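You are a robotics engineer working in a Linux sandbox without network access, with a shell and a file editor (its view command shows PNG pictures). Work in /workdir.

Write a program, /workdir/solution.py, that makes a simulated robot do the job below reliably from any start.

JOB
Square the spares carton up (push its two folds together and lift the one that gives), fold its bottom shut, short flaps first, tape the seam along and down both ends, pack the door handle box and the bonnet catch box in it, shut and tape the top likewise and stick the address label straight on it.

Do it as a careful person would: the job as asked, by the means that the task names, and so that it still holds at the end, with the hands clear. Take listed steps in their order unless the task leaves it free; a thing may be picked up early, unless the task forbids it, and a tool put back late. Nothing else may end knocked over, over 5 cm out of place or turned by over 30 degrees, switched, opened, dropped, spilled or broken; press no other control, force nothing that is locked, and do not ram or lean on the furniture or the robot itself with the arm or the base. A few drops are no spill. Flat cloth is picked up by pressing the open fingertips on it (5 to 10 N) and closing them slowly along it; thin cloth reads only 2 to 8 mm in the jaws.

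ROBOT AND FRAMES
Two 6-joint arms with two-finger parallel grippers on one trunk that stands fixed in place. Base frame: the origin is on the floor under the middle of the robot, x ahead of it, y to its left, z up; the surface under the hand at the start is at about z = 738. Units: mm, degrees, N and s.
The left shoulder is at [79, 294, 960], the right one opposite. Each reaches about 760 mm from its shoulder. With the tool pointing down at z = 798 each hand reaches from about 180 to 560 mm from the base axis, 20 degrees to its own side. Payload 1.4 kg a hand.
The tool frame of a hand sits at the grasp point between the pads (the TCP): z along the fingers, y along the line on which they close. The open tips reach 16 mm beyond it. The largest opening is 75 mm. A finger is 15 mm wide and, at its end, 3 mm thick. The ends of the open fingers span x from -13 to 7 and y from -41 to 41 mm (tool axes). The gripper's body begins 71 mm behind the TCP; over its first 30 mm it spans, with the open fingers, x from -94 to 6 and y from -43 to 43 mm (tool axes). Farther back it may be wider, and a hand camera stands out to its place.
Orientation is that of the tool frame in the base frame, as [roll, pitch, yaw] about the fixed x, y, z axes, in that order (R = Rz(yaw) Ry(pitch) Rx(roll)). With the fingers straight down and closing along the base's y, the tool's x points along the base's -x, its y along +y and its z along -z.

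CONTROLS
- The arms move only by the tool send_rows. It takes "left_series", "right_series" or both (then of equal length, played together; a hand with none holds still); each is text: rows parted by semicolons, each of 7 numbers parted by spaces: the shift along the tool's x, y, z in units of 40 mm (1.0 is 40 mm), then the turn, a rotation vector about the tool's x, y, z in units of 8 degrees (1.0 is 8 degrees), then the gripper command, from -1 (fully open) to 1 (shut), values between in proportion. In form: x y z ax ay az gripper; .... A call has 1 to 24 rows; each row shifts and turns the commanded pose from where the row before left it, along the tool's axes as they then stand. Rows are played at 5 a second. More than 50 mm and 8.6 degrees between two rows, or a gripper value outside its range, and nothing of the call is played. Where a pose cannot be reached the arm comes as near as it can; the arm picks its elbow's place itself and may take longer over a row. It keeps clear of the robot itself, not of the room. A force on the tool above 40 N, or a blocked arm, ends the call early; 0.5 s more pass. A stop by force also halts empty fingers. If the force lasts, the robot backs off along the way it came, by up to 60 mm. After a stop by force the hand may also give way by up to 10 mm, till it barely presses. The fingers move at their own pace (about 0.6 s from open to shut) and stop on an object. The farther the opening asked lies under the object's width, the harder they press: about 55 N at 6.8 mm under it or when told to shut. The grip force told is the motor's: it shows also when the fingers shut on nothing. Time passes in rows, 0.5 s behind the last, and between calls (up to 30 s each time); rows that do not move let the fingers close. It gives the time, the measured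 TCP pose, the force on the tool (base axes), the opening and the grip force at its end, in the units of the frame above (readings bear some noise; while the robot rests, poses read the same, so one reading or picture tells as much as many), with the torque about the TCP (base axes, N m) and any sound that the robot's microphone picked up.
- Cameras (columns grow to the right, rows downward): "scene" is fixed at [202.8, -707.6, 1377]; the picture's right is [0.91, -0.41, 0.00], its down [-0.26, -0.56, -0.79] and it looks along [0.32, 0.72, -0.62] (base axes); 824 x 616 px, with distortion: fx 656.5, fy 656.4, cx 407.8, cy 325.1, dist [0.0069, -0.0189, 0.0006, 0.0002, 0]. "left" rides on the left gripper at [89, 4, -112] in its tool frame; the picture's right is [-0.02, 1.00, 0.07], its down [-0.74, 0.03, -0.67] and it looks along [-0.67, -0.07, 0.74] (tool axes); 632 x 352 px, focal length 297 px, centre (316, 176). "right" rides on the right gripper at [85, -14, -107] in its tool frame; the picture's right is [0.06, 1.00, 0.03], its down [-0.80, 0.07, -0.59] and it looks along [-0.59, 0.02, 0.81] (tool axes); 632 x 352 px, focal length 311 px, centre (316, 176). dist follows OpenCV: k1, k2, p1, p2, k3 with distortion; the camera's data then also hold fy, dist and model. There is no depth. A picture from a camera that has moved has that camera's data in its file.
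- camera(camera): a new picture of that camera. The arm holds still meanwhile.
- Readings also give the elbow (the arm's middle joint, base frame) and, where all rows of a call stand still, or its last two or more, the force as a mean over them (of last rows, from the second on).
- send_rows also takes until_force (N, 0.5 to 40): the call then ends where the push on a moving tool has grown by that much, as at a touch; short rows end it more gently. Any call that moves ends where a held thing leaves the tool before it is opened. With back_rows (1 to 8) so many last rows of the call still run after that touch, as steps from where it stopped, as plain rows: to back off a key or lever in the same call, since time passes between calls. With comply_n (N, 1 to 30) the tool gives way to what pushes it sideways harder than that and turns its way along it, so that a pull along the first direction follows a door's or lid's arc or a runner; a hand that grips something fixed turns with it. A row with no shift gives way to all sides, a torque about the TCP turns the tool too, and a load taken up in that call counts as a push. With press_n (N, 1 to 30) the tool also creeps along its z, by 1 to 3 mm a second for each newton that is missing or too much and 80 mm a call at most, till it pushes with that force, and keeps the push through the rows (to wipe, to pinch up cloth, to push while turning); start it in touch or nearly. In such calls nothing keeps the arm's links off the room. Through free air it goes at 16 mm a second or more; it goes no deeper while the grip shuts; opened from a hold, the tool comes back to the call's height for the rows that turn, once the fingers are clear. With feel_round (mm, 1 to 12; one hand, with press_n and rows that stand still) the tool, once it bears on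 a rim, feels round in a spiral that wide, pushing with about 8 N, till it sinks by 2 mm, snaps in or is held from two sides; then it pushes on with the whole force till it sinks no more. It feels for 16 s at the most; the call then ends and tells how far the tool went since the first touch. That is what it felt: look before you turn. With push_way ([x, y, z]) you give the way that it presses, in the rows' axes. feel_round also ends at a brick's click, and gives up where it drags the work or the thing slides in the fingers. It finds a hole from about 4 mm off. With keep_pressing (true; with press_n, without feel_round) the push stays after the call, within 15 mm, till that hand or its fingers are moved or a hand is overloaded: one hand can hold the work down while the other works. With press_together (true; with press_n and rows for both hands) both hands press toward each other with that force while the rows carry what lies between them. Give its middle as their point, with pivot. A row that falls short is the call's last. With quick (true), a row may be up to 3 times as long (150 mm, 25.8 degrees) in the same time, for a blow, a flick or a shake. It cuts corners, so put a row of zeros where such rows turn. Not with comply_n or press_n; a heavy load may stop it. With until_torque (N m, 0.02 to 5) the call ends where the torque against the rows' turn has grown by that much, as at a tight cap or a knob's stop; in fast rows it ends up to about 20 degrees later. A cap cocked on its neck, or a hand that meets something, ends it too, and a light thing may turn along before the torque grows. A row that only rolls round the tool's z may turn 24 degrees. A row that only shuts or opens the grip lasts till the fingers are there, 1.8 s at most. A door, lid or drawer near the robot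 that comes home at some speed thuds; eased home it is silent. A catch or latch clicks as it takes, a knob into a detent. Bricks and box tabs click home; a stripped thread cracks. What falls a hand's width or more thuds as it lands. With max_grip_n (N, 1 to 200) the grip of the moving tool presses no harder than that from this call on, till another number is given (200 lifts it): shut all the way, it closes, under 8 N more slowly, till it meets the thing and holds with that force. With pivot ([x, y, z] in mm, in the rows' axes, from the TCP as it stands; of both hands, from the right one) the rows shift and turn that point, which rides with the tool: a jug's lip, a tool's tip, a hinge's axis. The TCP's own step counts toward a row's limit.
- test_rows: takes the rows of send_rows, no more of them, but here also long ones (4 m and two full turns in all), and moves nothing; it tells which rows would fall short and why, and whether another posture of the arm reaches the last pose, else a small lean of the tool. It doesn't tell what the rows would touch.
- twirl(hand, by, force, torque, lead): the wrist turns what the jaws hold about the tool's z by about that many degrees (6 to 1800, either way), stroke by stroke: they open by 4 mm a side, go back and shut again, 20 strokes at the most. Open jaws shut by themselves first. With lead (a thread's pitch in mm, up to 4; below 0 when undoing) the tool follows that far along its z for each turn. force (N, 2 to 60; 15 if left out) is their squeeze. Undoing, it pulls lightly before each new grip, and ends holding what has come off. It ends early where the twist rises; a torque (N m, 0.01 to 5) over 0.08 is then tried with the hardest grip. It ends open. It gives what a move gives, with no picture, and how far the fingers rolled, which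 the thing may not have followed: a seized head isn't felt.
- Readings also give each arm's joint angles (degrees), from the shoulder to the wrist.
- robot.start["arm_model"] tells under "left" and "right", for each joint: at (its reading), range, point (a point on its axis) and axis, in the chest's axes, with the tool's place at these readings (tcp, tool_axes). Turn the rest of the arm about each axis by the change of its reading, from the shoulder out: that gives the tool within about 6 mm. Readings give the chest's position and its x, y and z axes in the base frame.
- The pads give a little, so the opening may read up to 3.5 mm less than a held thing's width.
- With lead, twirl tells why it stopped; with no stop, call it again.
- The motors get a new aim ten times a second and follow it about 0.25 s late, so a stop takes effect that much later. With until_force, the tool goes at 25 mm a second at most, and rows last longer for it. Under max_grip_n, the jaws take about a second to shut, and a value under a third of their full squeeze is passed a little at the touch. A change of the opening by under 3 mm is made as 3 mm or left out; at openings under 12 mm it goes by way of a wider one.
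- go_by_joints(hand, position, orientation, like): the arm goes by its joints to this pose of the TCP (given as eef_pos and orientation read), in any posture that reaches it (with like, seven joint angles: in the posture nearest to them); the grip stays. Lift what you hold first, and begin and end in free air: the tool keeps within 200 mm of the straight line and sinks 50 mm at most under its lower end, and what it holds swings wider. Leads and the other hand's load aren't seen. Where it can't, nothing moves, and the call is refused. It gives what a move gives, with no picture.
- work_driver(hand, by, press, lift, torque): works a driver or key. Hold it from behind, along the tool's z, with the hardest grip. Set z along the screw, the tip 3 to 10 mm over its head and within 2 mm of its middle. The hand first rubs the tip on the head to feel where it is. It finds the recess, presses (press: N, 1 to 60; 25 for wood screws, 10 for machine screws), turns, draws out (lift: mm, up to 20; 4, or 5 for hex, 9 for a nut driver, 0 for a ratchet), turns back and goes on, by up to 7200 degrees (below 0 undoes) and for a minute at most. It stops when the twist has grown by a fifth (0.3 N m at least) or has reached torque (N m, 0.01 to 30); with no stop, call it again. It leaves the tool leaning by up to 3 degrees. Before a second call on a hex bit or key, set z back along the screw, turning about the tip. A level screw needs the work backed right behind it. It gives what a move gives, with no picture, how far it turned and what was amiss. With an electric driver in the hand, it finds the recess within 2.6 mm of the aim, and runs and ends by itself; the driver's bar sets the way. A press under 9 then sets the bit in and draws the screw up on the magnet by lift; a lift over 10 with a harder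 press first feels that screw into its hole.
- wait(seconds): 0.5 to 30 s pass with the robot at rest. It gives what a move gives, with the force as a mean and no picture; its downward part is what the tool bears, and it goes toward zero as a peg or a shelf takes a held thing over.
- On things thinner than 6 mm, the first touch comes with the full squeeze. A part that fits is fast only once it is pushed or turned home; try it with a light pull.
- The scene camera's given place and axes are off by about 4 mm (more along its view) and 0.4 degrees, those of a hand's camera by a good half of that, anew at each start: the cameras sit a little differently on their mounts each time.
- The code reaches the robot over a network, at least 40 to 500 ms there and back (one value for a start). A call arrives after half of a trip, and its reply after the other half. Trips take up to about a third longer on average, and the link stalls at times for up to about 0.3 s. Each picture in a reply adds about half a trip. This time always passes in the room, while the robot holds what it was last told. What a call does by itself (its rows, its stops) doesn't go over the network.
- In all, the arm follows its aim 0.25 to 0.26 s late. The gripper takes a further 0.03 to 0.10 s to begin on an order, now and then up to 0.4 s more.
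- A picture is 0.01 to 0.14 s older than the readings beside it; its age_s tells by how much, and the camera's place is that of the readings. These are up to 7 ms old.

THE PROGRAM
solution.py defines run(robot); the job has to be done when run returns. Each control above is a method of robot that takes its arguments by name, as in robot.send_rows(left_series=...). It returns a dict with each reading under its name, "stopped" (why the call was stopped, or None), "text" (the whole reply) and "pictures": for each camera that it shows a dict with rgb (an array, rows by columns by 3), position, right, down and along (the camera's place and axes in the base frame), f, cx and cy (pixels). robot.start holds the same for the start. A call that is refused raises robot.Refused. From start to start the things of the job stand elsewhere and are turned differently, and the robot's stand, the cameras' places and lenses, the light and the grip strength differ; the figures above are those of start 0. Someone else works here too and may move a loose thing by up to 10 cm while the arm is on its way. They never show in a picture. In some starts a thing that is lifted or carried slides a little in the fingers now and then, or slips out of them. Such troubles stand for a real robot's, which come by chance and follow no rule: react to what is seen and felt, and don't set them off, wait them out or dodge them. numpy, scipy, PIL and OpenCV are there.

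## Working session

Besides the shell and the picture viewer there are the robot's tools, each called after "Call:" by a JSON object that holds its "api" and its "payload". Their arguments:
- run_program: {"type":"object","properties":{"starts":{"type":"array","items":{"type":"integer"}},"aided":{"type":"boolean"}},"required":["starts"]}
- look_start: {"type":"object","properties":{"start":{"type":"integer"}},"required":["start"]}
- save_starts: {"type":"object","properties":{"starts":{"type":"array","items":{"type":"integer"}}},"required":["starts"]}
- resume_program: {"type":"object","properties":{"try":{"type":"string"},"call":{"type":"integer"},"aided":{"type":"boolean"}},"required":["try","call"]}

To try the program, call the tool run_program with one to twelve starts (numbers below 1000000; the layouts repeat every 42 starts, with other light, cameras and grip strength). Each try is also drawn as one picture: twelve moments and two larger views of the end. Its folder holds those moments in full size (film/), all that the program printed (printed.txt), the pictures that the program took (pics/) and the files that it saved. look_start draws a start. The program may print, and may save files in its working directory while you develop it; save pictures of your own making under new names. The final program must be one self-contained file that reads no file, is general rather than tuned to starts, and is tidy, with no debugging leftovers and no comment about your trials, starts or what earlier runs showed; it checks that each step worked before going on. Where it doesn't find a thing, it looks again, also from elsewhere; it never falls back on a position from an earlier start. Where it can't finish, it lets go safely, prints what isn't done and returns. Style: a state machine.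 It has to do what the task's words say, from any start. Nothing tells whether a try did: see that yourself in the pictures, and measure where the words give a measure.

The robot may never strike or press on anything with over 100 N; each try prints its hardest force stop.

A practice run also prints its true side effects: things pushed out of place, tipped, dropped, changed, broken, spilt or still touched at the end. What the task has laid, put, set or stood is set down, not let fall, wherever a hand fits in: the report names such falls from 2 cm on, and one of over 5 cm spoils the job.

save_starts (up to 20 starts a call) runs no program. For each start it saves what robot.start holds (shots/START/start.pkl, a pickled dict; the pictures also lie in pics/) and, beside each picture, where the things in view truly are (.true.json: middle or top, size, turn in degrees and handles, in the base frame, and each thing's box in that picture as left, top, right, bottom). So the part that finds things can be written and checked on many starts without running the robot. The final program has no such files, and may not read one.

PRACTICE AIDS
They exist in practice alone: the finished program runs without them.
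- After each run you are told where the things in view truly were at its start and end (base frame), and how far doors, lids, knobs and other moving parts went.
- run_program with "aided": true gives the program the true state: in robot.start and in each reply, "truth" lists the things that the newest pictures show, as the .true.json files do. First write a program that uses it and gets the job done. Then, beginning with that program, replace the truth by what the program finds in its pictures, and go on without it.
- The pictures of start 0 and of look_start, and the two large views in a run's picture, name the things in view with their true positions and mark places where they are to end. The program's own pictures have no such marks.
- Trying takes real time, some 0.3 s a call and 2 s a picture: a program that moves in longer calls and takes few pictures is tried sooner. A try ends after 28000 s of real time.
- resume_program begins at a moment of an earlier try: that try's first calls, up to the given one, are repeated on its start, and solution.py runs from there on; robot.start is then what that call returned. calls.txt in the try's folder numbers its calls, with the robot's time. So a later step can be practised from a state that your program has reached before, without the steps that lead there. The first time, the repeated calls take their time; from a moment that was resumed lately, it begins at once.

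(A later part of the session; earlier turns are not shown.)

```bash
cd /workdir && cat src/kin.py src/rig.py
```

```text
import copy
import itertools
import math
from functools import partial

import cv2
import numpy as np
from scipy.optimize import minimize
from scipy.sparse import coo_matrix
from scipy.sparse.csgraph import connected_components
from scipy.spatial.transform import Rotation

HANDS = ("left", "right")
X, Y, Z = np.eye(3)


# ---------------------------------------------------------------- geometry

def vec(*values):
    return np.array(values, float)


def cos(degrees):
    return np.cos(np.radians(degrees))


def sin(degrees):
    return np.sin(np.radians(degrees))


def unit(v):
    return np.asarray(v, float) / np.linalg.norm(v, axis=-1, keepdims=True)


def rot(axis, degrees):
    """Rotation matrix about an axis."""
    x, y, z = unit(axis)
    k = np.array([[0, -z, y], [z, 0, -x], [-y, x, 0]])
    a = np.radians(degrees)[..., None, None]
    return np.eye(3) + np.sin(a) * k + (1 - np.cos(a)) * (k @ k)


def from_rotvec(degrees):
    angle = np.linalg.norm(degrees)
    return rot(degrees, angle) if angle > 1e-9 else np.eye(3)


def to_rotvec(R):
    return Rotation.from_matrix(R).as_rotvec(degrees=True)


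def pose(p=(0, 0, 0), R=np.eye(3)):
    T = np.zeros(np.broadcast_shapes(np.shape(p)[:-1], R.shape[:-2]) + (4, 4))
    T[..., :3, :3], T[..., :3, 3], T[..., 3, 3] = R, p, 1
    return T


def level(x, y, z, yaw):
    """A pose that is turned about the vertical alone."""
    return pose(vec(x, y, z), rot(Z, yaw))


def inv(T):
    return pose(-T[:3, :3].T @ T[:3, 3], T[:3, :3].T)


def apply(T, points):
    shift = T[..., None, :3, 3] if T.ndim > 2 and np.ndim(points) > 1 else T[..., :3, 3]
    return np.asarray(points, float) @ np.swapaxes(T[..., :3, :3], -1, -2) + shift


def axes(z, x):
    """The orientation with this z axis whose x axis is nearest to x."""
    z, y = unit(z), unit(np.cross(z, x))
    return np.stack([np.cross(y, z), y, z], -1)


def shifted(T, shift):
    return pose(T[:3, 3] + shift, T[:3, :3])


def blend(A, B, t):
    turn = to_rotvec(A[:3, :3].T @ B[:3, :3])
    return pose(A[:3, 3] + t * (B[:3, 3] - A[:3, 3]), A[:3, :3] @ from_rotvec(t * turn))


def apart(A, B):
    """Distance (mm) and angle (degrees) between two poses."""
    return (np.linalg.norm(A[:3, 3] - B[:3, 3]),
            np.linalg.norm(to_rotvec(A[:3, :3].T @ B[:3, :3])))


def wrap(degrees, period=360):
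    return (degrees + period / 2) % period - period / 2


def heading(v):
    return math.degrees(math.atan2(v[1], v[0]))


# ---------------------------------------------------------------- arm kinematics
# Joints, alike for both arms: base yaw, shoulder, elbow, wrist pitch, wrist yaw, roll.

BASE = {"left": vec(60, 300, 960), "right": vec(60, -300, 960)}
JOINT_AXES = (Z, Y, Y, Y, X, -Z)
JOINT_ZERO = vec(0, 0, 90, 90, 0, 0)
LINKS = (vec(20, 0, 0), vec(0, 0, 264), vec(245, 0, 60), vec(0, 0, -74), vec(0, 0, 0),
         vec(-44, 0, -166.3))
TOOL_DOWN = np.diag([-1.0, 1.0, -1.0])
JOINT_LOW = vec(-145, -88, 22, -88, -88, -118)
JOINT_HIGH = vec(145, 118, 175, 88, 88, 118)
STIFFNESS = vec(80, 80, 80, 10, 10, 10)     # N m per radian
FLEX = vec(0, .07, .05, .3, .3, 0)          # degrees per N m that the readings do not show
PLAY = vec(.08, 0, 0, .25, .2, 0)           # degrees, likewise
LINK_WEIGHTS = vec(0, 13, 9, 4.5, 3.5, 6)
LINK_MIDDLES = ((0, 0, 0), (0, 0, 130), (120, 0, 55), (40, 0, -50), (0, 0, -20), (0, 0, -70))
TIP = vec(-3, 0, 16)


def tip_at(point, R):
    """The tool pose that puts the end of the fingers at a point."""
    return pose(point - R @ TIP, R)


def link_frames(hand, q):
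    """The frame of each link at its joint, and last the tool's, for one posture or many."""
    q = np.asarray(q, float) - JOINT_ZERO
    p, R, frames = BASE[hand], np.eye(3), []
    for i, (axis, link) in enumerate(zip(JOINT_AXES, LINKS)):
        R = R @ rot(axis, q[..., i])
        frames.append(pose(p, R))
        p = p + R @ link
    return frames + [pose(p, R @ TOOL_DOWN)]


def joints_for(hand, T):
    """Elbow-up joint angles of tool poses, and their least distance from a limit."""
    R = T[..., :3, :3] @ TOOL_DOWN
    x, y, z = np.moveaxis(T[..., :3, 3] - R @ LINKS[5] - BASE[hand], -1, 0)
    base = np.arctan2(y, x)
    R = rot(Z, -np.degrees(base)) @ R
    side = np.arcsin(np.clip(-R[..., 1, 2], -1, 1))
    pitch = np.arctan2(R[..., 0, 2], R[..., 2, 2])
    roll = -np.arctan2(R[..., 1, 0], R[..., 1, 1])
    out, up = np.hypot(x, y) - 20 + 74 * np.sin(pitch), z + 74 * np.cos(pitch)
    fore, span = math.hypot(245, 60), np.hypot(out, up)
    bend = np.arccos(np.clip((span ** 2 - 264 ** 2 - fore ** 2) / (2 * 264 * fore), -1, 1))
    shoulder = np.arctan2(out, up) - np.arctan2(fore * np.sin(bend), 264 + fore * np.cos(bend))
    elbow = bend + math.atan2(60, 245)
    q = wrap(np.degrees(np.stack([base, shoulder, elbow, pitch + np.pi - shoulder - elbow,
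                                  side, roll], -1)))
    margin = np.minimum(q - JOINT_LOW, JOINT_HIGH - q).min(-1)
    return q, np.min([margin, 264 + fore - 3 - span, (np.hypot(x, y) - 70) / 2], 0)


def jacobian(hand, q, point):
    """Motion of a point of the tool (m per radian) and its turn, for each joint."""
    frames = link_frames(hand, q)
    turn = np.array([F[:3, :3] @ a for F, a in zip(frames, JOINT_AXES)])
    arm = np.array([point - F[:3, 3] for F in frames[:6]]) / 1000
    return np.hstack([np.cross(turn, arm), turn])


def droop(hand, q):
    """How far the arm's own weight bends each joint beyond its reading."""
    frames = link_frames(hand, q)
    middles = np.array([apply(F, middle) for F, middle in zip(frames, LINK_MIDDLES)])
    torque = np.array([LINK_WEIGHTS[i:] @ (middles[i:] - F[:3, 3]) @ np.cross(F[:3, :3] @ axis, Z)
                       for i, (F, axis) in enumerate(zip(frames, JOINT_AXES))]) / 1000
    return FLEX * torque + PLAY * np.tanh(torque / 0.1)


# ---------------------------------------------------------------- clearance
# An arm is a set of balls (x, y, z, radius) on its links; the room is a set of blocks.

LINK_BALLS = {
    1: [(0, 0, 0, 55), (0, 0, 100, 40), (0, 0, 180, 40)],
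    2: [(0, 0, 0, 50), (60, 0, 55, 40), (120, 0, 60, 32), (180, 0, 60, 32)],
    3: [(0, 0, 0, 44), (50, 0, -30, 30), (72, 0, -74, 40)],
    6: [(-44, 0, -166, 42), (-44, 0, -130, 38), (-68, 20, -90, 27), (-68, -20, -90, 27),
        (-20, 20, -90, 27), (-20, -20, -90, 27), (20, 0, -115, 14), (55, 0, -115, 14),
        (92, 0, -118, 24)]}
FINGER_BALLS = np.array([(-82, 2, -54, 13), (-52, 2, -48, 14), (-8, 2, -48, 15), (-28, 2, -30, 13),
                         (-6, 2, -12, 11), (-3, 1, 10, 5)])


def arm_balls(hand, q, opening, held=()):
    """The balls of an arm; the fingertips come last, after those of what it holds."""
    frames = link_frames(hand, q)
    fingers = np.repeat(FINGER_BALLS + vec(0, opening / 2, 0, 0), 2, 0)
    fingers[::2, 1] *= -1
    groups = list(LINK_BALLS.items()) + [(6, np.vstack([np.reshape(held, (-1, 4)), fingers]))]
    centres = np.concatenate([apply(frames[i], np.array(b)[:, :3]) for i, b in groups], -2)
    return centres, np.concatenate([np.array(b)[:, 3] for _, b in groups])


def block(frame, low, high):
    """A block that spans from low to high in a frame."""
    low, high = vec(*low), vec(*high)
    return frame @ pose((low + high) / 2), np.abs(high - low) / 2


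def gaps_to_blocks(balls, blocks):
    centres, radii = balls
    gap = np.full(centres.shape[:-1], 999.0)
    for frame, half in blocks:
        beyond = np.abs((centres - frame[:3, 3]) @ frame[:3, :3]) - half
        gap = np.minimum(gap, np.linalg.norm(np.maximum(beyond, 0), axis=-1)
                         + np.minimum(beyond.max(-1), 0))
    return gap - radii


def gap_between(a, b):
    distance = np.linalg.norm(a[0][..., :, None, :] - b[0][..., None, :, :], axis=-1)
    return (distance - a[1][:, None] - b[1]).min((-1, -2))


# ---------------------------------------------------------------- moving the arms
# A way is a list of stations. A station is a true tool pose, or such a pose and the force
# with which the tool is to push there; the soft joints are sent that much beyond the pose.

NO_PUSH = np.zeros(3)
TRUNK = [block(np.eye(4), (-200, -438, 0), (168, 438, 860)),
         block(np.eye(4), (-100, -50, 0), (10, 50, 2000))]


class Trouble(Exception):
    """A step cannot go on as planned."""


class NoRoom(Trouble):
    """A move was not begun, because it is out of reach or something is in its way."""


def other_hand(hand):
    return HANDS[hand == "left"]


def with_push(station):
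    return station if isinstance(station, tuple) else (station, NO_PUSH)


def poses_of(way):
    return np.array([with_push(station)[0] for station in way])


class Arm:
    """One arm: where it is read, where it truly aims, and what it holds."""

    def __init__(self, hand, reply):
        self.hand = hand
        self.offsets = np.zeros(6)          # true joint angles less the read ones
        self.read_joints = np.zeros(6)
        self.read(reply)
        self.opening = self.width
        self.take(None)
        self.rest_here()

    def read(self, reply):
        turn = Rotation.from_euler("xyz", reply[self.hand + "_orientation"], degrees=True)
        self.reading = pose(reply[self.hand + "_eef_pos"], turn.as_matrix())
        q = joints_for(self.hand, self.reading)[0]
        q += droop(self.hand, q)
        q[0] = np.clip(self.read_joints[0], q[0] - PLAY[0], q[0] + PLAY[0])
        self.read_joints = q
        self.width = reply[self.hand + "_width"]

    def rest_here(self):
        self.command, self.joints = self.reading, self.read_joints + self.offsets
        self.push, self.trim = NO_PUSH, np.zeros(6)

    def take(self, thing, grip=None):
        """Notes what the hand holds, by which grip, and from which point it then pushes."""
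        self.thing, self.grip, self.held, self.point = thing, grip, (), TIP
        if thing:
            balls = thing.balls()
            self.held = np.c_[apply(inv(grip), balls[:, :3]), balls[:, 3]]
            self.point = apply(inv(grip), thing.point)

    @property
    def aim(self):
        return link_frames(self.hand, self.joints)[-1]

    @property
    def place(self):
        return link_frames(self.hand, self.read_joints + self.offsets)[-1]

    @property
    def busy(self):
        return bool(self.thing or self.push.any())

    @property
    def lag(self):
        """From where the point that pushes is, to where it should be."""
        return apply(self.aim, self.point) - apply(self.place, self.point)

    def balls(self):
        return arm_balls(self.hand, self.joints, self.width, self.held)

    def solve(self, poses):
        q, margin = joints_for(self.hand, poses)
        read = q - self.offsets
        return q, np.minimum(margin, np.minimum(read - JOINT_LOW, JOINT_HIGH - read).min(-1))

    def takes(self, postures, poses):
        """Whether the arm takes just these postures for their poses, with room to spare."""
        q, margin = self.solve(poses)
        return (np.abs(q - postures).max(-1) < 1) & (margin > 6)

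    def command_for(self, q, push):
        tool = link_frames(self.hand, q)[-1]
        torque = jacobian(self.hand, q, apply(tool, self.point))[:, :3] @ push
        if self.thing:
            balance = apply(tool @ inv(self.grip), self.thing.balance)
            torque += jacobian(self.hand, q, balance)[:, 2] * self.thing.weight
        q = q - self.offsets - droop(self.hand, q) + self.trim + np.degrees(torque / STIFFNESS)
        return link_frames(self.hand, np.clip(q, JOINT_LOW + 0.3, JOINT_HIGH - 0.3))[-1]


class Rig:
    """Plans and plays the moves of both arms."""

    def __init__(self, robot):
        self.robot = robot
        self.arms = {hand: Arm(hand, robot.start) for hand in HANDS}
        self.sounds = ""

    def note(self, reply):
        for arm in self.arms.values():
            arm.read(reply)
        self.sounds += str(reply.get("heard") or "")
        return reply

    def wait(self, seconds):
        self.note(self.robot.wait(seconds=seconds))

    def play(self, rows, **options):
        """Plays rows of (joint angles, push, command) for one hand or both."""
        for first in range(0, len(next(iter(rows.values()))), 24):
            series = {}
            for hand in rows:
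                arm, lines = self.arms[hand], []
                for arm.joints, arm.push, command in rows[hand][first:first + 24]:
                    step, arm.command = inv(arm.command) @ command, command
                    grip = np.clip(1 - arm.opening / 37.5, -1, 1)
                    numbers = [*step[:3, 3] / 40, *to_rotvec(step[:3, :3]) / 8, grip]
                    lines.append(" ".join(f"{n:.5f}" for n in numbers))
                series[hand + "_series"] = "; ".join(lines)
            reply = self.note(self.robot.send_rows(**series, **options))
            lost = [h for h in rows if reply["stopped"] or f"{h} hand out of reach" in reply["text"]]
            for hand in lost:
                self.arms[hand].rest_here()
            if lost:
                raise Trouble(reply["stopped"] or "a pose was out of reach")

    def rows_along(self, legs, step, turn):
        """Cuts legs into rows; a leg gives, for each hand, joint angles and push at t in 0..1."""
        rows = {hand: [] for hand in legs[0]}
        last = {hand: self.arms[hand].command for hand in rows}
        for leg in legs:
            count = 1
            for hand, at in leg.items():
                point = pose(self.arms[hand].point)
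                far, turned = apart(*[link_frames(hand, at(t)[0])[-1] @ point for t in (0, 1)])
                pushed = np.linalg.norm(at(1)[1] - at(0)[1])
                count = max(count, math.ceil(max(far / step, turned / turn, pushed / 2)))
            while True:
                new = {hand: [(*s, self.arms[hand].command_for(*s))
                              for s in map(at, np.linspace(0, 1, count + 1)[1:])]
                       for hand, at in leg.items()}
                steps = [apart(a, b) for hand in new for a, b in
                         itertools.pairwise([last[hand]] + [row[2] for row in new[hand]])]
                if np.all(np.max(steps, 0) < (48, 8.4)):
                    break
                count += 1 + count // 3
                if count > 300:
                    raise Trouble("the arm cannot follow that way")
            for hand in rows:
                rows[hand] += new[hand]
                last[hand] = new[hand][-1][2]
        return rows

    def follow(self, step=20, turn=6, **ways):
        """Takes the hands straight from station to station, in step with each other."""
        def line(arm, a, b):
            point = pose(arm.point)

            def at(t):
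                q, margin = arm.solve(blend(a[0] @ point, b[0] @ point, t) @ inv(point))
                if margin < -4:
                    raise NoRoom(f"the {arm.hand} hand cannot reach that pose")
                return q, a[1] + t * (b[1] - a[1])
            return at

        legs = [{} for _ in range(max(map(len, ways.values())))]
        for hand, way in ways.items():
            arm = self.arms[hand]
            way = [(arm.aim, arm.push)] + [with_push(s) for s in way + way[-1:] * len(legs)]
            for leg, (a, b) in zip(legs, itertools.pairwise(way)):
                leg[hand] = line(arm, a, b)
        self.play(self.rows_along(legs, step, turn))

    def go(self, step=20, turn=6, **stations):
        self.follow(step, turn, **{hand: [station] for hand, station in stations.items()})

    def jaws(self, squeeze=200, **openings):
        rows = {}
        for hand, opening in openings.items():
            arm = self.arms[hand]
            arm.opening = opening
            rows[hand] = [(arm.joints, arm.push, arm.command)]
        self.play(rows, max_grip_n=squeeze)

    def settle(self, hand):
        """Takes out, in free air, what friction leaves between aim and place."""
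        arm = self.arms[hand]
        arm.trim = arm.trim + np.clip(arm.joints - arm.read_joints - arm.offsets, -2, 2)
        self.go(**{hand: arm.aim})

    def steer(self, stations, squeeze):
        """Brings what both hands squeeze along a direction on to its place against friction."""
        lead = {hand: np.zeros(3) for hand in stations}
        for _ in range(2):
            miss = {hand: (self.arms[hand].lag - lead[hand]) * (1, 1, 0) for hand in stations}
            common = sum(miss.values()) @ squeeze / 2
            for hand in stations:
                lead[hand] += 0.7 * (miss[hand] + (common - miss[hand] @ squeeze) * squeeze)
            self.go(8, **{hand: (shifted(T, lead[hand]), push) for hand, (T, push) in stations.items()})

    def clearance(self, hand, q, blocks, opening, held, other, touching=False):
        """The least gap of each posture; with touching, the fingertips are left out."""
        balls = arm_balls(hand, q, opening, held)
        gaps = gaps_to_blocks(balls, blocks + TRUNK)
        upper, lower = [(balls[0][..., part, :], balls[1][part])
                        for part in (slice(0, 4), slice(10, None))]
        gap = np.minimum(gaps[..., 1:-4 if touching else None].min(-1),
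                         gap_between(upper, lower) - 10)
        return gap if other is None else np.minimum(gap, gap_between(balls, other) - 15)

    def rate(self, hand, poses, blocks, opening=0, held=(), other=None):
        """For each row of poses, the least room that it leaves, in mm or in degrees of a joint."""
        q, room = self.arms[hand].solve(poses)
        room = room.min(-1)
        near = room > -5
        if near.any():
            gap = self.clearance(hand, q[near], blocks, opening, held, other, touching=True)
            room[near] = np.minimum(room[near], gap.min(-1))
        return room

    def choose(self, hand, make, options, blocks, cost=lambda *option: 0, **carried):
        """Of all combinations of options, the one for which make gives the best way."""
        options = list(itertools.product(*options))
        room = self.rate(hand, np.array([poses_of(make(*o)) for o in options]), blocks, **carried)
        merit = 4 * np.minimum(room, 10) + 20 * np.minimum(room, 2) - [cost(*o) for o in options]
        if room[merit.argmax()] < -3:
            raise NoRoom(f"the {hand} hand has no room for that")
        return options[merit.argmax()]

    def swing(self, hand, postures):
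        """Takes an arm straight by its joints through some postures."""
        def line(a, b):
            return {hand: lambda t: (a + t * (b - a), NO_PUSH)}

        arm = self.arms[hand]
        arm.trim = np.zeros(6)
        legs = [line(a, b) for a, b in itertools.pairwise([arm.joints, *postures])]
        self.play(self.rows_along(legs, *((25, 6) if arm.thing else (40, 8))))

    def travel(self, hand, goal, blocks):
        """Takes a hand through free air, by way of up to two other postures."""
        arm, other = self.arms[hand], self.arms[other_hand(hand)].balls()
        start, (end, margin) = arm.joints, arm.solve(with_push(goal)[0])
        if margin < -3:
            raise NoRoom(f"the {hand} hand cannot reach that pose")

        def gap(q):
            return self.clearance(hand, q, blocks, max(arm.width, arm.opening), arm.held, other)

        def free(a, b):
            t = np.linspace(0, 1, 4 + int(np.abs(b - a).max() / 2.5))
            gaps = gap(a + t[:, None] * (b - a))
            return np.all(gaps >= np.minimum(12, np.minimum(gaps[0] - 2 + 40 * t,
                                                            gaps[-1] + 38 - 40 * t)))

        if free(start, end):
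            return self.swing(hand, [end])
        random = np.random.default_rng(0)
        vias = (start + (end - start) * np.clip(random.uniform(-0.5, 1.5, (1500, 1)), 0, 1)
                + random.normal(size=(1500, 6)) * random.uniform(4, 35, (1500, 1)))
        vias = np.clip(vias, JOINT_LOW + 14, JOINT_HIGH - 14)
        vias = vias[arm.takes(vias, link_frames(hand, vias)[-1]) & (gap(vias) > 20)]
        vias = vias[np.argsort(sum(np.linalg.norm(vias - q, axis=1) for q in (start, end)))]
        firsts, lasts = [], []
        for via in vias[:400]:
            out, back = free(start, via), free(via, end)
            if out and back:
                return self.swing(hand, [via, end])
            firsts += [via] if out else []
            lasts += [via] if back else []
        for a, b in itertools.product(firsts[:40], lasts[:40]):
            if free(a, b):
                return self.swing(hand, [a, b, end])
        raise NoRoom(f"the {hand} hand finds no free way")
```

```bash
cd /workdir && cat src/ways.py src/eyes.py
```

```text
# ---------------------------------------------------------------- ways of the hands
# Edges have frames like the flaps' hinges: x along the edge, y outward, z up.

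EITHER = (1, -1)
OUTWARD = {"left": -1, "right": 1}          # each hand's end of the carton, along its x


def stance(side, tilt, lean=0, twist=0):
    """A hand over an edge: its camera toward side * x, tilted outward, leaning toward x."""
    return rot(Z, twist) @ rot(X, -tilt) @ rot(Y, lean) @ axes(-Z, side * X)


def touch(frame, turn, point, push=NO_PUSH):
    """The station with the fingertips at a point; turn, point and push are given in the frame."""
    return frame @ tip_at(vec(*point), turn), frame[:3, :3] @ vec(*push)


def reaching(hand, point, pitch, roll):
    """A hand over a point, its fingers pitched away from its shoulder."""
    return rot(Z, heading(point - BASE[hand])) @ rot(Y, -pitch) @ TOOL_DOWN @ rot(Z, roll)


def dragging_way(hand, points, press, pitch, roll):
    """Presses the fingertips on the first point, draws them along the others and lifts them."""
    def at(point, up=0, push=0):
        return tip_at(point + Z * up, reaching(hand, points[0], pitch, roll)), -Z * push

    return [at(points[0], 35), at(points[0]), *[at(point, 0, press) for point in points],
            at(points[-1]), at(points[-1], 35)]


DRAGGING = ((10, 20, 30, 40, 50, 60, 68), (0, 45, -45))


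def squaring_way(carton, hand, side, tilt, twist):
    """Both folds are pushed together; the left one stays down, the right one is led up and over."""
    base = carton.frame @ pose(-75 * cos(carton.skew) * X)
    turn = rot(Z, -90 * OUTWARD[hand]) @ stance(side, tilt, twist=twist)
    foot = vec(-103, 0, 8)

    def at(angle, squeeze, down=0):
        fold = vec(105 + 150 * cos(angle), 0, 6 + 150 * sin(angle))
        push = unit(fold - foot) * squeeze
        return (foot, push - 2 * Z) if hand == "left" else (fold, -push - down * Z)

    out = OUTWARD[hand] * X
    first = foot if hand == "left" else at(carton.skew - 1, 0)[0] + 2 * X
    down = -2 * Z * (first[2] < 20)
    way = [(first + 20 * out + 40 * Z,), (first + 20 * out,), (first + 20 * out, down), (first, down),
           (first, 1.5 * down - 8 * out * (carton.skew < 20))]
    for angle, *push in ((6, 8), (9, 16), (20, 16), (30, 11), (45, 6), (60, 4), (75, 3), (90, 3),
                         (100, 2, 1), (110, 1, 2), (112, 0, 3)):
        way.append(at(angle, *push) if angle > carton.skew else way[-1])
    if hand == "left":
        way += [(foot + vec(-30, 0, 15),)] + [(foot + vec(-120, 0, 110),)] * 7
    else:
        way += [at(angle, 0, down) for angle, down in
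                ((112, 3), (112, 3), (125, 3), (140, 3), (125, 2), (110, 1), (100, 0))]
        way.append((way[-1][0] + vec(80, 0, 30),))
    return [touch(base, turn, *station) for station in way]


SQUARING = (EITHER, (39, 48, 54), range(-30, 31, 15))
OVERFOLDED = 20                             # so many stations of that way lead to the farthest fold


def flap_grip(x, side, lean, fold=0, depth=50):
    """A hand that holds a flap by its faces, in the frame of the hinge."""
    return pose(R=rot(X, fold)) @ pose((x, CARD / 2, depth), stance(side, 0, lean))


def standing_way(carton, goal, side, lean):
    """The lying tube is taken by its upper bottom flap and stood on its top flaps."""
    hinge, upright = carton.walls()["back"][0], goal @ pose(127 * Z)
    enter = carton.hinge("back") @ pose(flap_grip(-15, side, lean, -8)[:3, 3], stance(side, 25, lean))
    way = [shifted(blend(carton.tube, upright, t), Z * up) @ hinge @ flap_grip(-15, side, lean, -bend)
           for t, up, bend in ((0, 0, 25), (.15, 25, 25), (.3, 42, 25), (.5, 48, 15), (.75, 38, 8),
                               (1, 12, 3), (1, 0, 0))]
    return [enter @ pose(-70 * Z), enter, *way, way[-1] @ pose(-60 * Z)]


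STANDING = (EITHER, (-50, -42, -35, -27, -20))


def clamp(hand, frame, turn, across, height, gap=0, squeeze=0):
    """The station of a hand's tips on its end wall of a carton that stands in the frame."""
    end = OUTWARD[hand]
    return touch(frame, rot(Z, -90 * end) @ turn, (end * (111 + gap), across, height),
                 (-end * squeeze, 0, 0.04 * squeeze))


CLAMPING = (EITHER, (35, 45), (-35, -25, -15, 15, 25, 35))


def sliding_way(carton, goal, hand, *option):
    at = partial(clamp, hand, turn=stance(*option), across=0, height=carton.middle[2] - carton.z + 20)
    return [at(carton.frame, gap=25), at(carton.frame), at(carton.frame, squeeze=7),
            at(goal, squeeze=7), at(goal), at(goal, gap=25)]


def turning_way(carton, hand, *option):
    """Lifted by two points below its middle, the carton swings over; it is rolled on to its base."""
    path = [(-18, 91, 25), (-18, 91)] + [(across, height, 0, 9) for across, height in (
        (-18, 91), (-8, 105), (-8, 118), (-18, 128), (-28, 140), (-45, 143), (-45, 128), (-20, 124),
        (10, 112), (40, 96), (50, 88))] + [(50, 88), (50, 88, 30)]
    return [clamp(hand, carton.frame, stance(*option), *station) for station in path]


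def creasing_way(hinge, force, backs, *option):
    """One hand pushes a flap in, while the other backs the opposite wall."""
    path = [(30, 52, 0, 0), (7, 52, 0, 0), (-9, 52, .8, .15), (-22, 50, .8, .4)]
    path += [(7 * cos(a) - 57 * sin(a), 57 * cos(a) + 7 * sin(a), cos(a), sin(a) + 0.3 * (a == 90))
             for a in (45, 60, 75, 90)] + [(-50, 30, 0, 0), (-30, 55, 0, 0), (30, 55, 0, 0)]
    if backs:
        path = [(max(out, 7), -15, inward, 0) for out, _, inward, _ in path]
    return [touch(hinge, stance(*option), (0, out, up), (0, -force * inward, -force * down))
            for out, up, inward, down in path]


CREASING = (EITHER, (35,), range(-30, 31, 5))
CREASED = 8


def overfolding_way(hinge, side, tilt):
    """The tips push a short flap far into the carton, so that it stays about level."""
    return [touch(hinge, stance(side, max(tilt, 36 - a / 4), 3 * side),
                  (36 * side, 6 * cos(a) - 52 * sin(a), 52 * cos(a) + 6 * sin(a)),
                  -force * vec(0, cos(min(a, 130)), sin(min(a, 130))))
            for a, force in ((10, 0), (40, 0), (70, 3), (90, 5), (115, 5), (135, 5), (148, 6), (120, 3),
                             (90, 0), (50, 0), (10, 0))]


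def tucking_way(hinge, lean):
    """The far long flap is taken by its end and bent in over the short flaps."""
    way = [hinge @ flap_grip(-82, -1, lean, fold, 56) for fold in (0, 20, 40, 62, 35)]
    return ([way[0] @ pose(-55 * Z), way[0]] + [(T, -3 * Z) for T in way[1:4]]
            + [way[4], way[4] @ pose(-60 * Z)])


def pinning_way(hinge, tilt):
    """The open fingers hold both short flaps down."""
    return [touch(hinge, rot(X, tilt) @ axes(-Z, -Y), (6, -102, up), -Z * down)
            for up, down in ((105, 0), (30, 0), (-5, 3))]


def box_grip(box, side, pitch):
    """A hand that holds a box across its width, near its top, in the box's frame."""
    return pose(Z * (box.size[2] - 7), rot(Z, 90 - 90 * side) @ rot(Y, -pitch) @ TOOL_DOWN)


def packing_way(carton, box, lane, end, pitch, lean):
    """A box goes down the middle of the carton and then aside, the hand leaning clear of the wall."""
    def at(x, y, z, pitch, lean):
        return carton.frame @ pose((end * x, lane * y, z + box.size[2] + 1), rot(X, lean)
                                   @ rot(Z, 90 - 90 * end) @ rot(Y, -pitch) @ TOOL_DOWN)

    aside = 63 - box.size[1] / 2
    return [at(-10, 0, 212, pitch, lean), at(-10, 0, 150, 0.7 * pitch, 0.7 * lean),
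            at(-6, 0, 95, 3 + 0.3 * pitch, 0.3 * lean), at(10, 10, 62, 8, 6 * lane),
            at(12, 0.7 * aside, 33, 6, 13 * lane), at(12, aside, 8, 6, 19 * lane)]


PACKING = (EITHER, (0, 16, 32), (-15, 0, 15, 25))


def gun_grip(side, pitch):
    """A hand on the gun's handle, in the gun's frame; with side -1 its camera faces the nose."""
    return pose((-58, -17, 31), rot(Y, -pitch) @ TOOL_DOWN @ rot(Z, 90 - 90 * side))


def taping_way(top, grip, path):
    """Stations for the roller: along the seam, height, the handle's slope, and the push."""
    way = []
    for along, up, slope, push_along, push_up in path:
        turn = axes(-Y, X * cos(slope) - Z * sin(slope))
        way.append((top @ pose(vec(along, 0, up) - turn @ Gun.point, turn) @ grip,
                    top[:3, :3] @ vec(push_along, 0, push_up)))
    return way


TAPE_APPROACH = [(170, 30, 90, 0, 0), (145, -50, 92, 0, 0)]
TAPE_UP = [(121, -50, 92, 0, 0), (121, -50, 92, -8, 0), (121, -25, 92, -8, 2), (121, -4, 90, -7, 2),
           (118, 8, 88, -5, -1), (108, 12.5, 85, -4, -6), (95, 12.5, 85, -2, -11),
           (25, 12.5, 85, -2, -12)]
TAPE_ALONG = [(0, 12.5, 75, -2, -12), (-50, 12.5, 55, -2, -12), (-92, 12.5, 38, -2, -12)]
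TAPE_DOWN = [(-105, 12.5, 35, -2, -10), (-117, 9, 35, 2, -8), (-121, -3, 35, 7, -2),
             (-121, -55, 35, 8, -2)]
TAPE_CUT = [(-121, -57, 50, 8, -2), (-124, -57, 65, 8, -2), (-129, -57, 78, 8, -2)]
TAPE_LEAVE = [(-150, -57, 66, 0, 0), (-155, 45, 55, 0, 0)]


def shutting_way(top, lean):
    """The open fingers press both long flaps down near the left end."""
    return [touch(top, rot(Y, -lean) @ TOOL_DOWN, (along, 0, up), -Z * down) for along, up, down in (
        (-65, 85, 0), (-65, 45, 0), (-65, 35, 8), (-65, 15, 14), (-65, 0, 16), (-70, 10, 0),
        (-90, 50, 0))]


def pressing_way(top, point, force, bearing, tilt, roll):
    """Shut fingers come down on a point of the top."""
    turn = stance(1, tilt, twist=bearing) @ rot(Z, roll)
    return [touch(top, turn, (*point, up), -Z * down) for up, down in ((28, 0), (3, 0), (3, force))]


def label_grip(side, pitch, slant):
    """A hand that holds the label by its free end, in a frame there with y along the label."""
    return pose((0, 2, 0), rot(Z, slant) @ rot(X, -pitch) @ axes(Y, side * X))


def peeling_way(feeder, grip):
    at = feeder.frame @ pose(feeder.label_end) @ grip
    back = -unit(at[:3, 2] * (1, 1, 0))
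    return ([shifted(at, 45 * back + 15 * Z), shifted(at, 25 * back), at]
            + [shifted(at, up * Z - out * feeder.frame[:3, 1])
               for out, up in ((10, 3), (30, 12), (50, 35), (70, 90))])


def labelling_way(top, grip, end, lane):
    at = top @ level(-56 * end, 36 * lane, 0, -90 * end) @ pose(R=rot(X, -3)) @ grip
    return [shifted(at, up * Z) for up in (105, 67, 13)] + [shifted(at, 16 * Z - 40 * end * top[:3, 0])]


# ---------------------------------------------------------------- cameras

CAMERAS = HANDS + ("scene",)
FINGER_OUTLINE = np.array([(9, -3, 20), (9, 6, 20), (-14, -3, 19), (-14, 6, 19), (9, 28, -52),
                           (9, 28, -66), (9, -3, -66), (-60, -3, -33), (-94, -3, -42)], float)
PALM_OUTLINE = np.array([(8, y, z) for y in (-66, 66) for z in (-56, -90)], float)
TRUNK_OUTLINES = [np.mgrid[-110:170:8j, -440:440:23j, 825:865:2j].reshape(3, -1).T,
                  np.mgrid[-100:10:2j, -50:50:2j, 865:1700:20j].reshape(3, -1).T]


def small_move(values):
    return pose(values[:3], from_rotvec(values[3:]))


def paint(image, corners, value=1):
    """Fills the convex hull of some pixel positions."""
    hull = cv2.convexHull(np.rint(np.clip(corners, -4000, 4000) * 16).astype(np.int32))
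    cv2.fillConvexPoly(image, hull, value, cv2.LINE_8, 4)


class View:
    """A picture without distortion, and how the arms were read when it was taken."""

    def __init__(self, camera, picture, arms):
        self.camera, self.rgb = camera, np.ascontiguousarray(picture["rgb"], np.uint8)
        self.lens = np.array([[picture["f"], 0, picture["cx"] - 0.5],
                              [0, picture.get("fy", picture["f"]), picture["cy"] - 0.5], [0, 0, 1]])
        if "dist" in picture:
            self.rgb = cv2.undistort(self.rgb, self.lens, np.array(picture["dist"], float))
        self.given = pose(picture["position"], axes(picture["along"], picture["right"]))
        self.place = self.given
        if camera in arms:
            self.given = inv(arms[camera].reading) @ self.given
        self.joints = {hand: arm.read_joints for hand, arm in arms.items()}
        self.widths = {hand: arm.width for hand, arm in arms.items()}
        self.held = {hand: arm.held for hand, arm in arms.items()}

    def depths(self, points):
        return (points - self.place[:3, 3]) @ self.place[:3, 2]

    def pixels(self, points):
        seen = (points - self.place[:3, 3]) @ self.place[:3, :3]
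        return seen[..., :2] / np.maximum(seen[..., 2:], 5) @ self.lens[:2, :2] + self.lens[:2, 2]

    def robot_mask(self, offsets):
        """Where the robot's own parts may cover the picture."""
        mask = np.zeros(self.rgb.shape[:2], np.uint8)
        for points in TRUNK_OUTLINES:
            ahead = points[self.depths(points) > 20]
            if len(ahead):
                paint(mask, self.pixels(ahead))
        for hand in HANDS:
            q = self.joints[hand] + offsets[hand]
            if hand == self.camera:
                tool = link_frames(hand, q)[-1]
                finger = FINGER_OUTLINE + Y * self.widths[hand] / 2
                for outline in (finger, finger * (1, -1, 1), PALM_OUTLINE):
                    paint(mask, self.pixels(apply(tool, outline)))
                continue
            centres, radii = arm_balls(hand, q, self.widths[hand], self.held[hand])
            for centre, radius in [*zip(centres, radii), (BASE[hand], 60)]:
                depth = self.depths(centre)
                if depth > 2 * radius:
                    size = (1.2 * radius + 5) * self.lens[0, 0] / depth
                    cv2.circle(mask, self.pixels(centre).astype(int).tolist(), int(size), 1, -1)
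        return mask > 0

    def tints(self):
        """Brightness, and the logarithms of red over green and of green over blue."""
        rgb = cv2.GaussianBlur(self.rgb.astype(np.float32), (0, 0), 0.7) + 8
        return rgb.mean(2), -np.diff(np.log(rgb))

    def develop(self, calibration, cast):
        """Places the picture in the room and rates each pixel, from -100 to 100, by colours."""
        self.place = calibration.place_of(self)
        self.free = ~self.robot_mask(calibration.offsets) & self.rgb.any(2)
        bright, tints = self.tints()
        red, yellow = np.moveaxis(tints - cast, -1, 0)
        lit = np.clip((bright - 22) / 12, 0, 1)
        shade = np.log(bright + 10)
        total, share = [cv2.blur(np.float32(image * self.free), (41, 41)) for image in (shade, 1)]
        dark = (total / np.maximum(share, 1e-3) - shade) / 0.2
        redness = lit * (red - 0.8 * np.maximum(yellow, 0)) / 0.1 - 2.4
        amounts = {"card": np.minimum(lit * (0.5 * red + 0.87 * yellow) / 0.065 - 2, -redness),
                   "red": redness,
                   "blue": lit * (-0.8 * red - 0.6 * yellow) / 0.1 - 2.2,
                   "ink": lit * np.minimum(yellow - 0.1, 0.15 * yellow - red) / 0.04,
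                   "dark": dark, "pale": -dark, "any": 0}
        amounts |= {"some " + name: np.maximum(amounts[name], -0.25) for name in ("red", "blue")}
        self.shows = {name: np.int8(100 * np.clip(amount, -1, 1) * self.free)
                      for name, amount in amounts.items()}
        self.slopes = np.dstack(np.gradient(shade)[::-1]) * self.free[..., None]

    def without(self, things):
        """A copy of the picture in which some things are blanked out."""
        mask, view = np.zeros(self.free.shape, np.uint8), copy.copy(self)
        for thing in things:
            for corners, _ in thing.parts():
                corners = apply(thing.frame, corners)
                if self.depths(corners).min() > 10:
                    paint(mask, self.pixels(corners))
        view.free = self.free & (cv2.dilate(mask, np.ones((5, 5))) == 0)
        view.shows = {name: amount * view.free for name, amount in self.shows.items()}
        return view

    def sample(self, image, points):
        """The values of an image at a grid of points of the room; zero outside the picture."""
        return cv2.remap(image.astype(np.float32), self.pixels(points).astype(np.float32), None,
                         cv2.INTER_LINEAR)


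def colour_cast(views):
    """The tint that a camera gives to grey."""
    tints = np.vstack([tints[(bright > 80) & (bright < 235)][::7]
                       for bright, tints in map(View.tints, views)])
    cast = np.zeros(2, np.float32)
    for radius in (0.3, 0.15, 0.08):
        cast = np.median(tints[np.linalg.norm(tints - cast, axis=1) < radius], 0)
    return cast


def features_of(view):
    """Directions (camera axes) and descriptors of the marked spots in a picture."""
    free = ~view.robot_mask({hand: 0 for hand in HANDS})
    spots, marks = cv2.SIFT_create(1200, contrastThreshold=0.015).detectAndCompute(
        cv2.cvtColor(view.rgb, cv2.COLOR_RGB2GRAY), free.astype(np.uint8))
    if len(spots) < 10:
        return np.zeros((0, 3)), np.zeros((0, 128))
    rays = np.array([(*np.subtract(s.pt, 0.25), 1) for s in spots]) @ np.linalg.inv(view.lens).T
    return (rays / np.linalg.norm(rays, axis=1, keepdims=True),
            np.sqrt(marks / marks.sum(1, keepdims=True)))


def shared_spots(features):
    """Every sighting of a spot that several pictures show: spot, picture and direction."""
    firsts = np.cumsum([0] + [len(rays) for rays, _ in features])
    links = [np.zeros((0, 2), int)]
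    for (i, (a, a_marks)), (j, (b, b_marks)) in itertools.combinations(enumerate(features), 2):
        if not len(a) or not len(b):
            continue
        unlike = 1 - a_marks @ b_marks.T
        mate, nearest = unlike.argmin(1), np.partition(unlike, 1, 1)
        sure = np.flatnonzero((nearest[:, 0] < 0.56 * nearest[:, 1])
                              & (unlike.argmin(0)[mate] == range(len(a))))
        if len(sure) < 14:
            continue
        fit = cv2.findEssentialMat(*[r[:, :2] / r[:, 2:] for r in (a[sure], b[mate[sure]])],
                                   np.eye(3), cv2.RANSAC, 0.999, 0.004)[1]
        if fit is not None and np.count_nonzero(fit) >= 14:
            links.append(np.c_[firsts[i] + sure, firsts[j] + mate[sure]][fit.ravel() > 0])
    links = np.vstack(links)
    graph = coo_matrix((np.ones(len(links)), links.T), (firsts[-1], firsts[-1]))
    spot = connected_components(graph, directed=False)[1]
    often = np.bincount(spot)[spot] >= 3
    return (np.unique(spot[often], return_inverse=True)[1],
            np.repeat(range(len(features)), np.diff(firsts))[often],
            np.vstack([rays for rays, _ in features])[often])


class Calibration:
    """The offsets of the joint readings and of the cameras on their mounts."""

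    SPREAD = np.array([[4] * 6, [4] * 6, [2, 2, 3, .25, .25, .25], [2, 2, 3, .25, .25, .25],
                       [12, 12, 12, .5, .5, .5]])

    def __init__(self, values=np.zeros(30)):
        values = np.reshape(values, (5, 6))
        self.offsets = dict(zip(HANDS, values))
        self.mounts = dict(zip(CAMERAS, map(small_move, values[2:])))

    def place_of(self, view):
        place = view.given @ self.mounts[view.camera]
        if view.camera == "scene":
            return place
        hand = view.camera
        return link_frames(hand, view.joints[hand] + self.offsets[hand])[-1] @ place

    def cross(self, views, sightings, weights):
        """Where the rays to each spot cross, and by how many pixels each ray misses it."""
        spot, number, rays = sightings
        places = np.array([self.place_of(view) for view in views])[number]
        eyes, rays = places[:, :3, 3], np.einsum("nij,nj->ni", places[:, :3, :3], rays)
        across = np.eye(3) - rays[:, :, None] * rays[:, None]
        total = coo_matrix((weights, (spot, range(len(spot)))))
        spots = np.linalg.solve((total @ across.reshape(-1, 9)).reshape(-1, 3, 3) + 1e-12 * np.eye(3),
                                (total @ np.einsum("nij,nj->ni", across, eyes))[..., None])[..., 0]
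        sight = spots[spot] - eyes
        return spots, 320 * (sight / np.linalg.norm(sight, axis=1, keepdims=True) - rays)

    @classmethod
    def fitted(cls, views, features):
        """The calibration under which all pictures agree, the spots' places, and how many
        spots of each picture bear it out."""
        sightings = spot, number, _ = shared_spots(features)
        if len(spot) < 200:
            raise Trouble("the pictures have too little in common")
        values, spread, weights = np.zeros(30), cls.SPREAD.ravel(), np.ones(len(spot))
        share = np.minimum(1, 120 / np.bincount(number)[number])
        for scale in (60, 40, 25, 15, 10, 7, 5, 3.5, 2.5, 2, 1.5, 1.2, 1.2, 1.2):
            for _ in range(2):
                miss = cls(values).cross(views, sightings, weights)[1]
                weights = share / (1 + (miss ** 2).sum(1) / scale ** 2) ** 2 + 1e-6
            spots, miss = cls(values).cross(views, sightings, weights)
            slopes = np.array([(cls(values + d).cross(views, sightings, weights)[1] - miss).ravel()
                               for d in np.eye(30) * 0.01]) / 0.01
            weighted = slopes * np.repeat(weights - 1e-6, 3) / (2 * scale) ** 2
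            values = values - np.linalg.solve(weighted @ slopes.T + np.diag(spread ** -2.0),
                                              weighted @ miss.ravel() + values / spread ** 2)
        true = np.linalg.norm(miss, axis=1) < 1.2
        return (cls(values), spots[np.bincount(spot, true) >= 3],
                np.bincount(number, true, len(views)))


class Eyes:
    """Takes pictures and places them in the room."""

    def __init__(self, rig):
        self.rig, self.calibration = rig, Calibration()
        self.mounts = {hand: View(hand, rig.robot.start["pictures"][hand], rig.arms).given
                       for hand in HANDS}
        self.casts, self.random = dict.fromkeys(CAMERAS, 0), np.random.default_rng(0)

    def look(self, *cameras):
        self.rig.wait(0.5)
        views = [View(camera, self.rig.robot.camera(camera=camera)["pictures"][camera], self.rig.arms)
                 for camera in cameras]
        for view in views:
            view.develop(self.calibration, self.casts[view.camera])
        return views

    def calibrate(self, views, features):
        """Sets cameras and arms right from pictures, and gives the places of their spots."""
        self.calibration, spots, agreeing = Calibration.fitted(views, features)
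        for camera in CAMERAS:
            self.casts[camera] = colour_cast([view for view in views if view.camera == camera])
        for view in views:
            view.develop(self.calibration, self.casts[view.camera])
        for hand, arm in self.rig.arms.items():
            arm.joints = arm.joints + self.calibration.offsets[hand] - arm.offsets
            arm.offsets = self.calibration.offsets[hand]
        for hand in HANDS:
            if sum(count > 20 for view, count in zip(views, agreeing) if view.camera == hand) < 10:
                raise Trouble(f"the pictures of the {hand} camera do not agree")
        return spots

    def viewpoints(self, hand, targets, places, blocks):
        """Postures that face a hand's camera from places to targets, and which are free."""
        arm, other = self.rig.arms[hand], self.rig.arms[other_hand(hand)]
        sights = targets - places
        rolls = rot(Z, self.random.uniform(-120, 120, len(places)))
        turns = axes(sights, np.cross(sights, Z)) @ rolls @ rot(X, -6)
        q, margin = arm.solve(pose(places, turns) @ inv(self.mounts[hand]))
        free = (margin > 8) & (-np.sign(BASE[hand][1]) * q[:, 0] < 72)
        free[free] = self.rig.clearance(hand, q[free], blocks, arm.width, arm.held,
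                                        other.balls()) > 15
        if not free.any():
            raise NoRoom(f"the {hand} camera cannot be turned there")
        return q[free], places[free]

    def look_at(self, hand, target, place, blocks):
        """A picture of a target from about a place."""
        scatter = self.random.normal(size=(4000, 3)) * self.random.uniform(10, 180, (4000, 1))
        q, places = self.viewpoints(hand, target, place + scatter, blocks)
        effort = np.linalg.norm(q - self.rig.arms[hand].joints, axis=1)
        best = np.argmin(np.linalg.norm(places - place, axis=1) + 0.3 * effort)
        self.rig.travel(hand, link_frames(hand, q[best])[-1], blocks)
        return self.look(hand)
```

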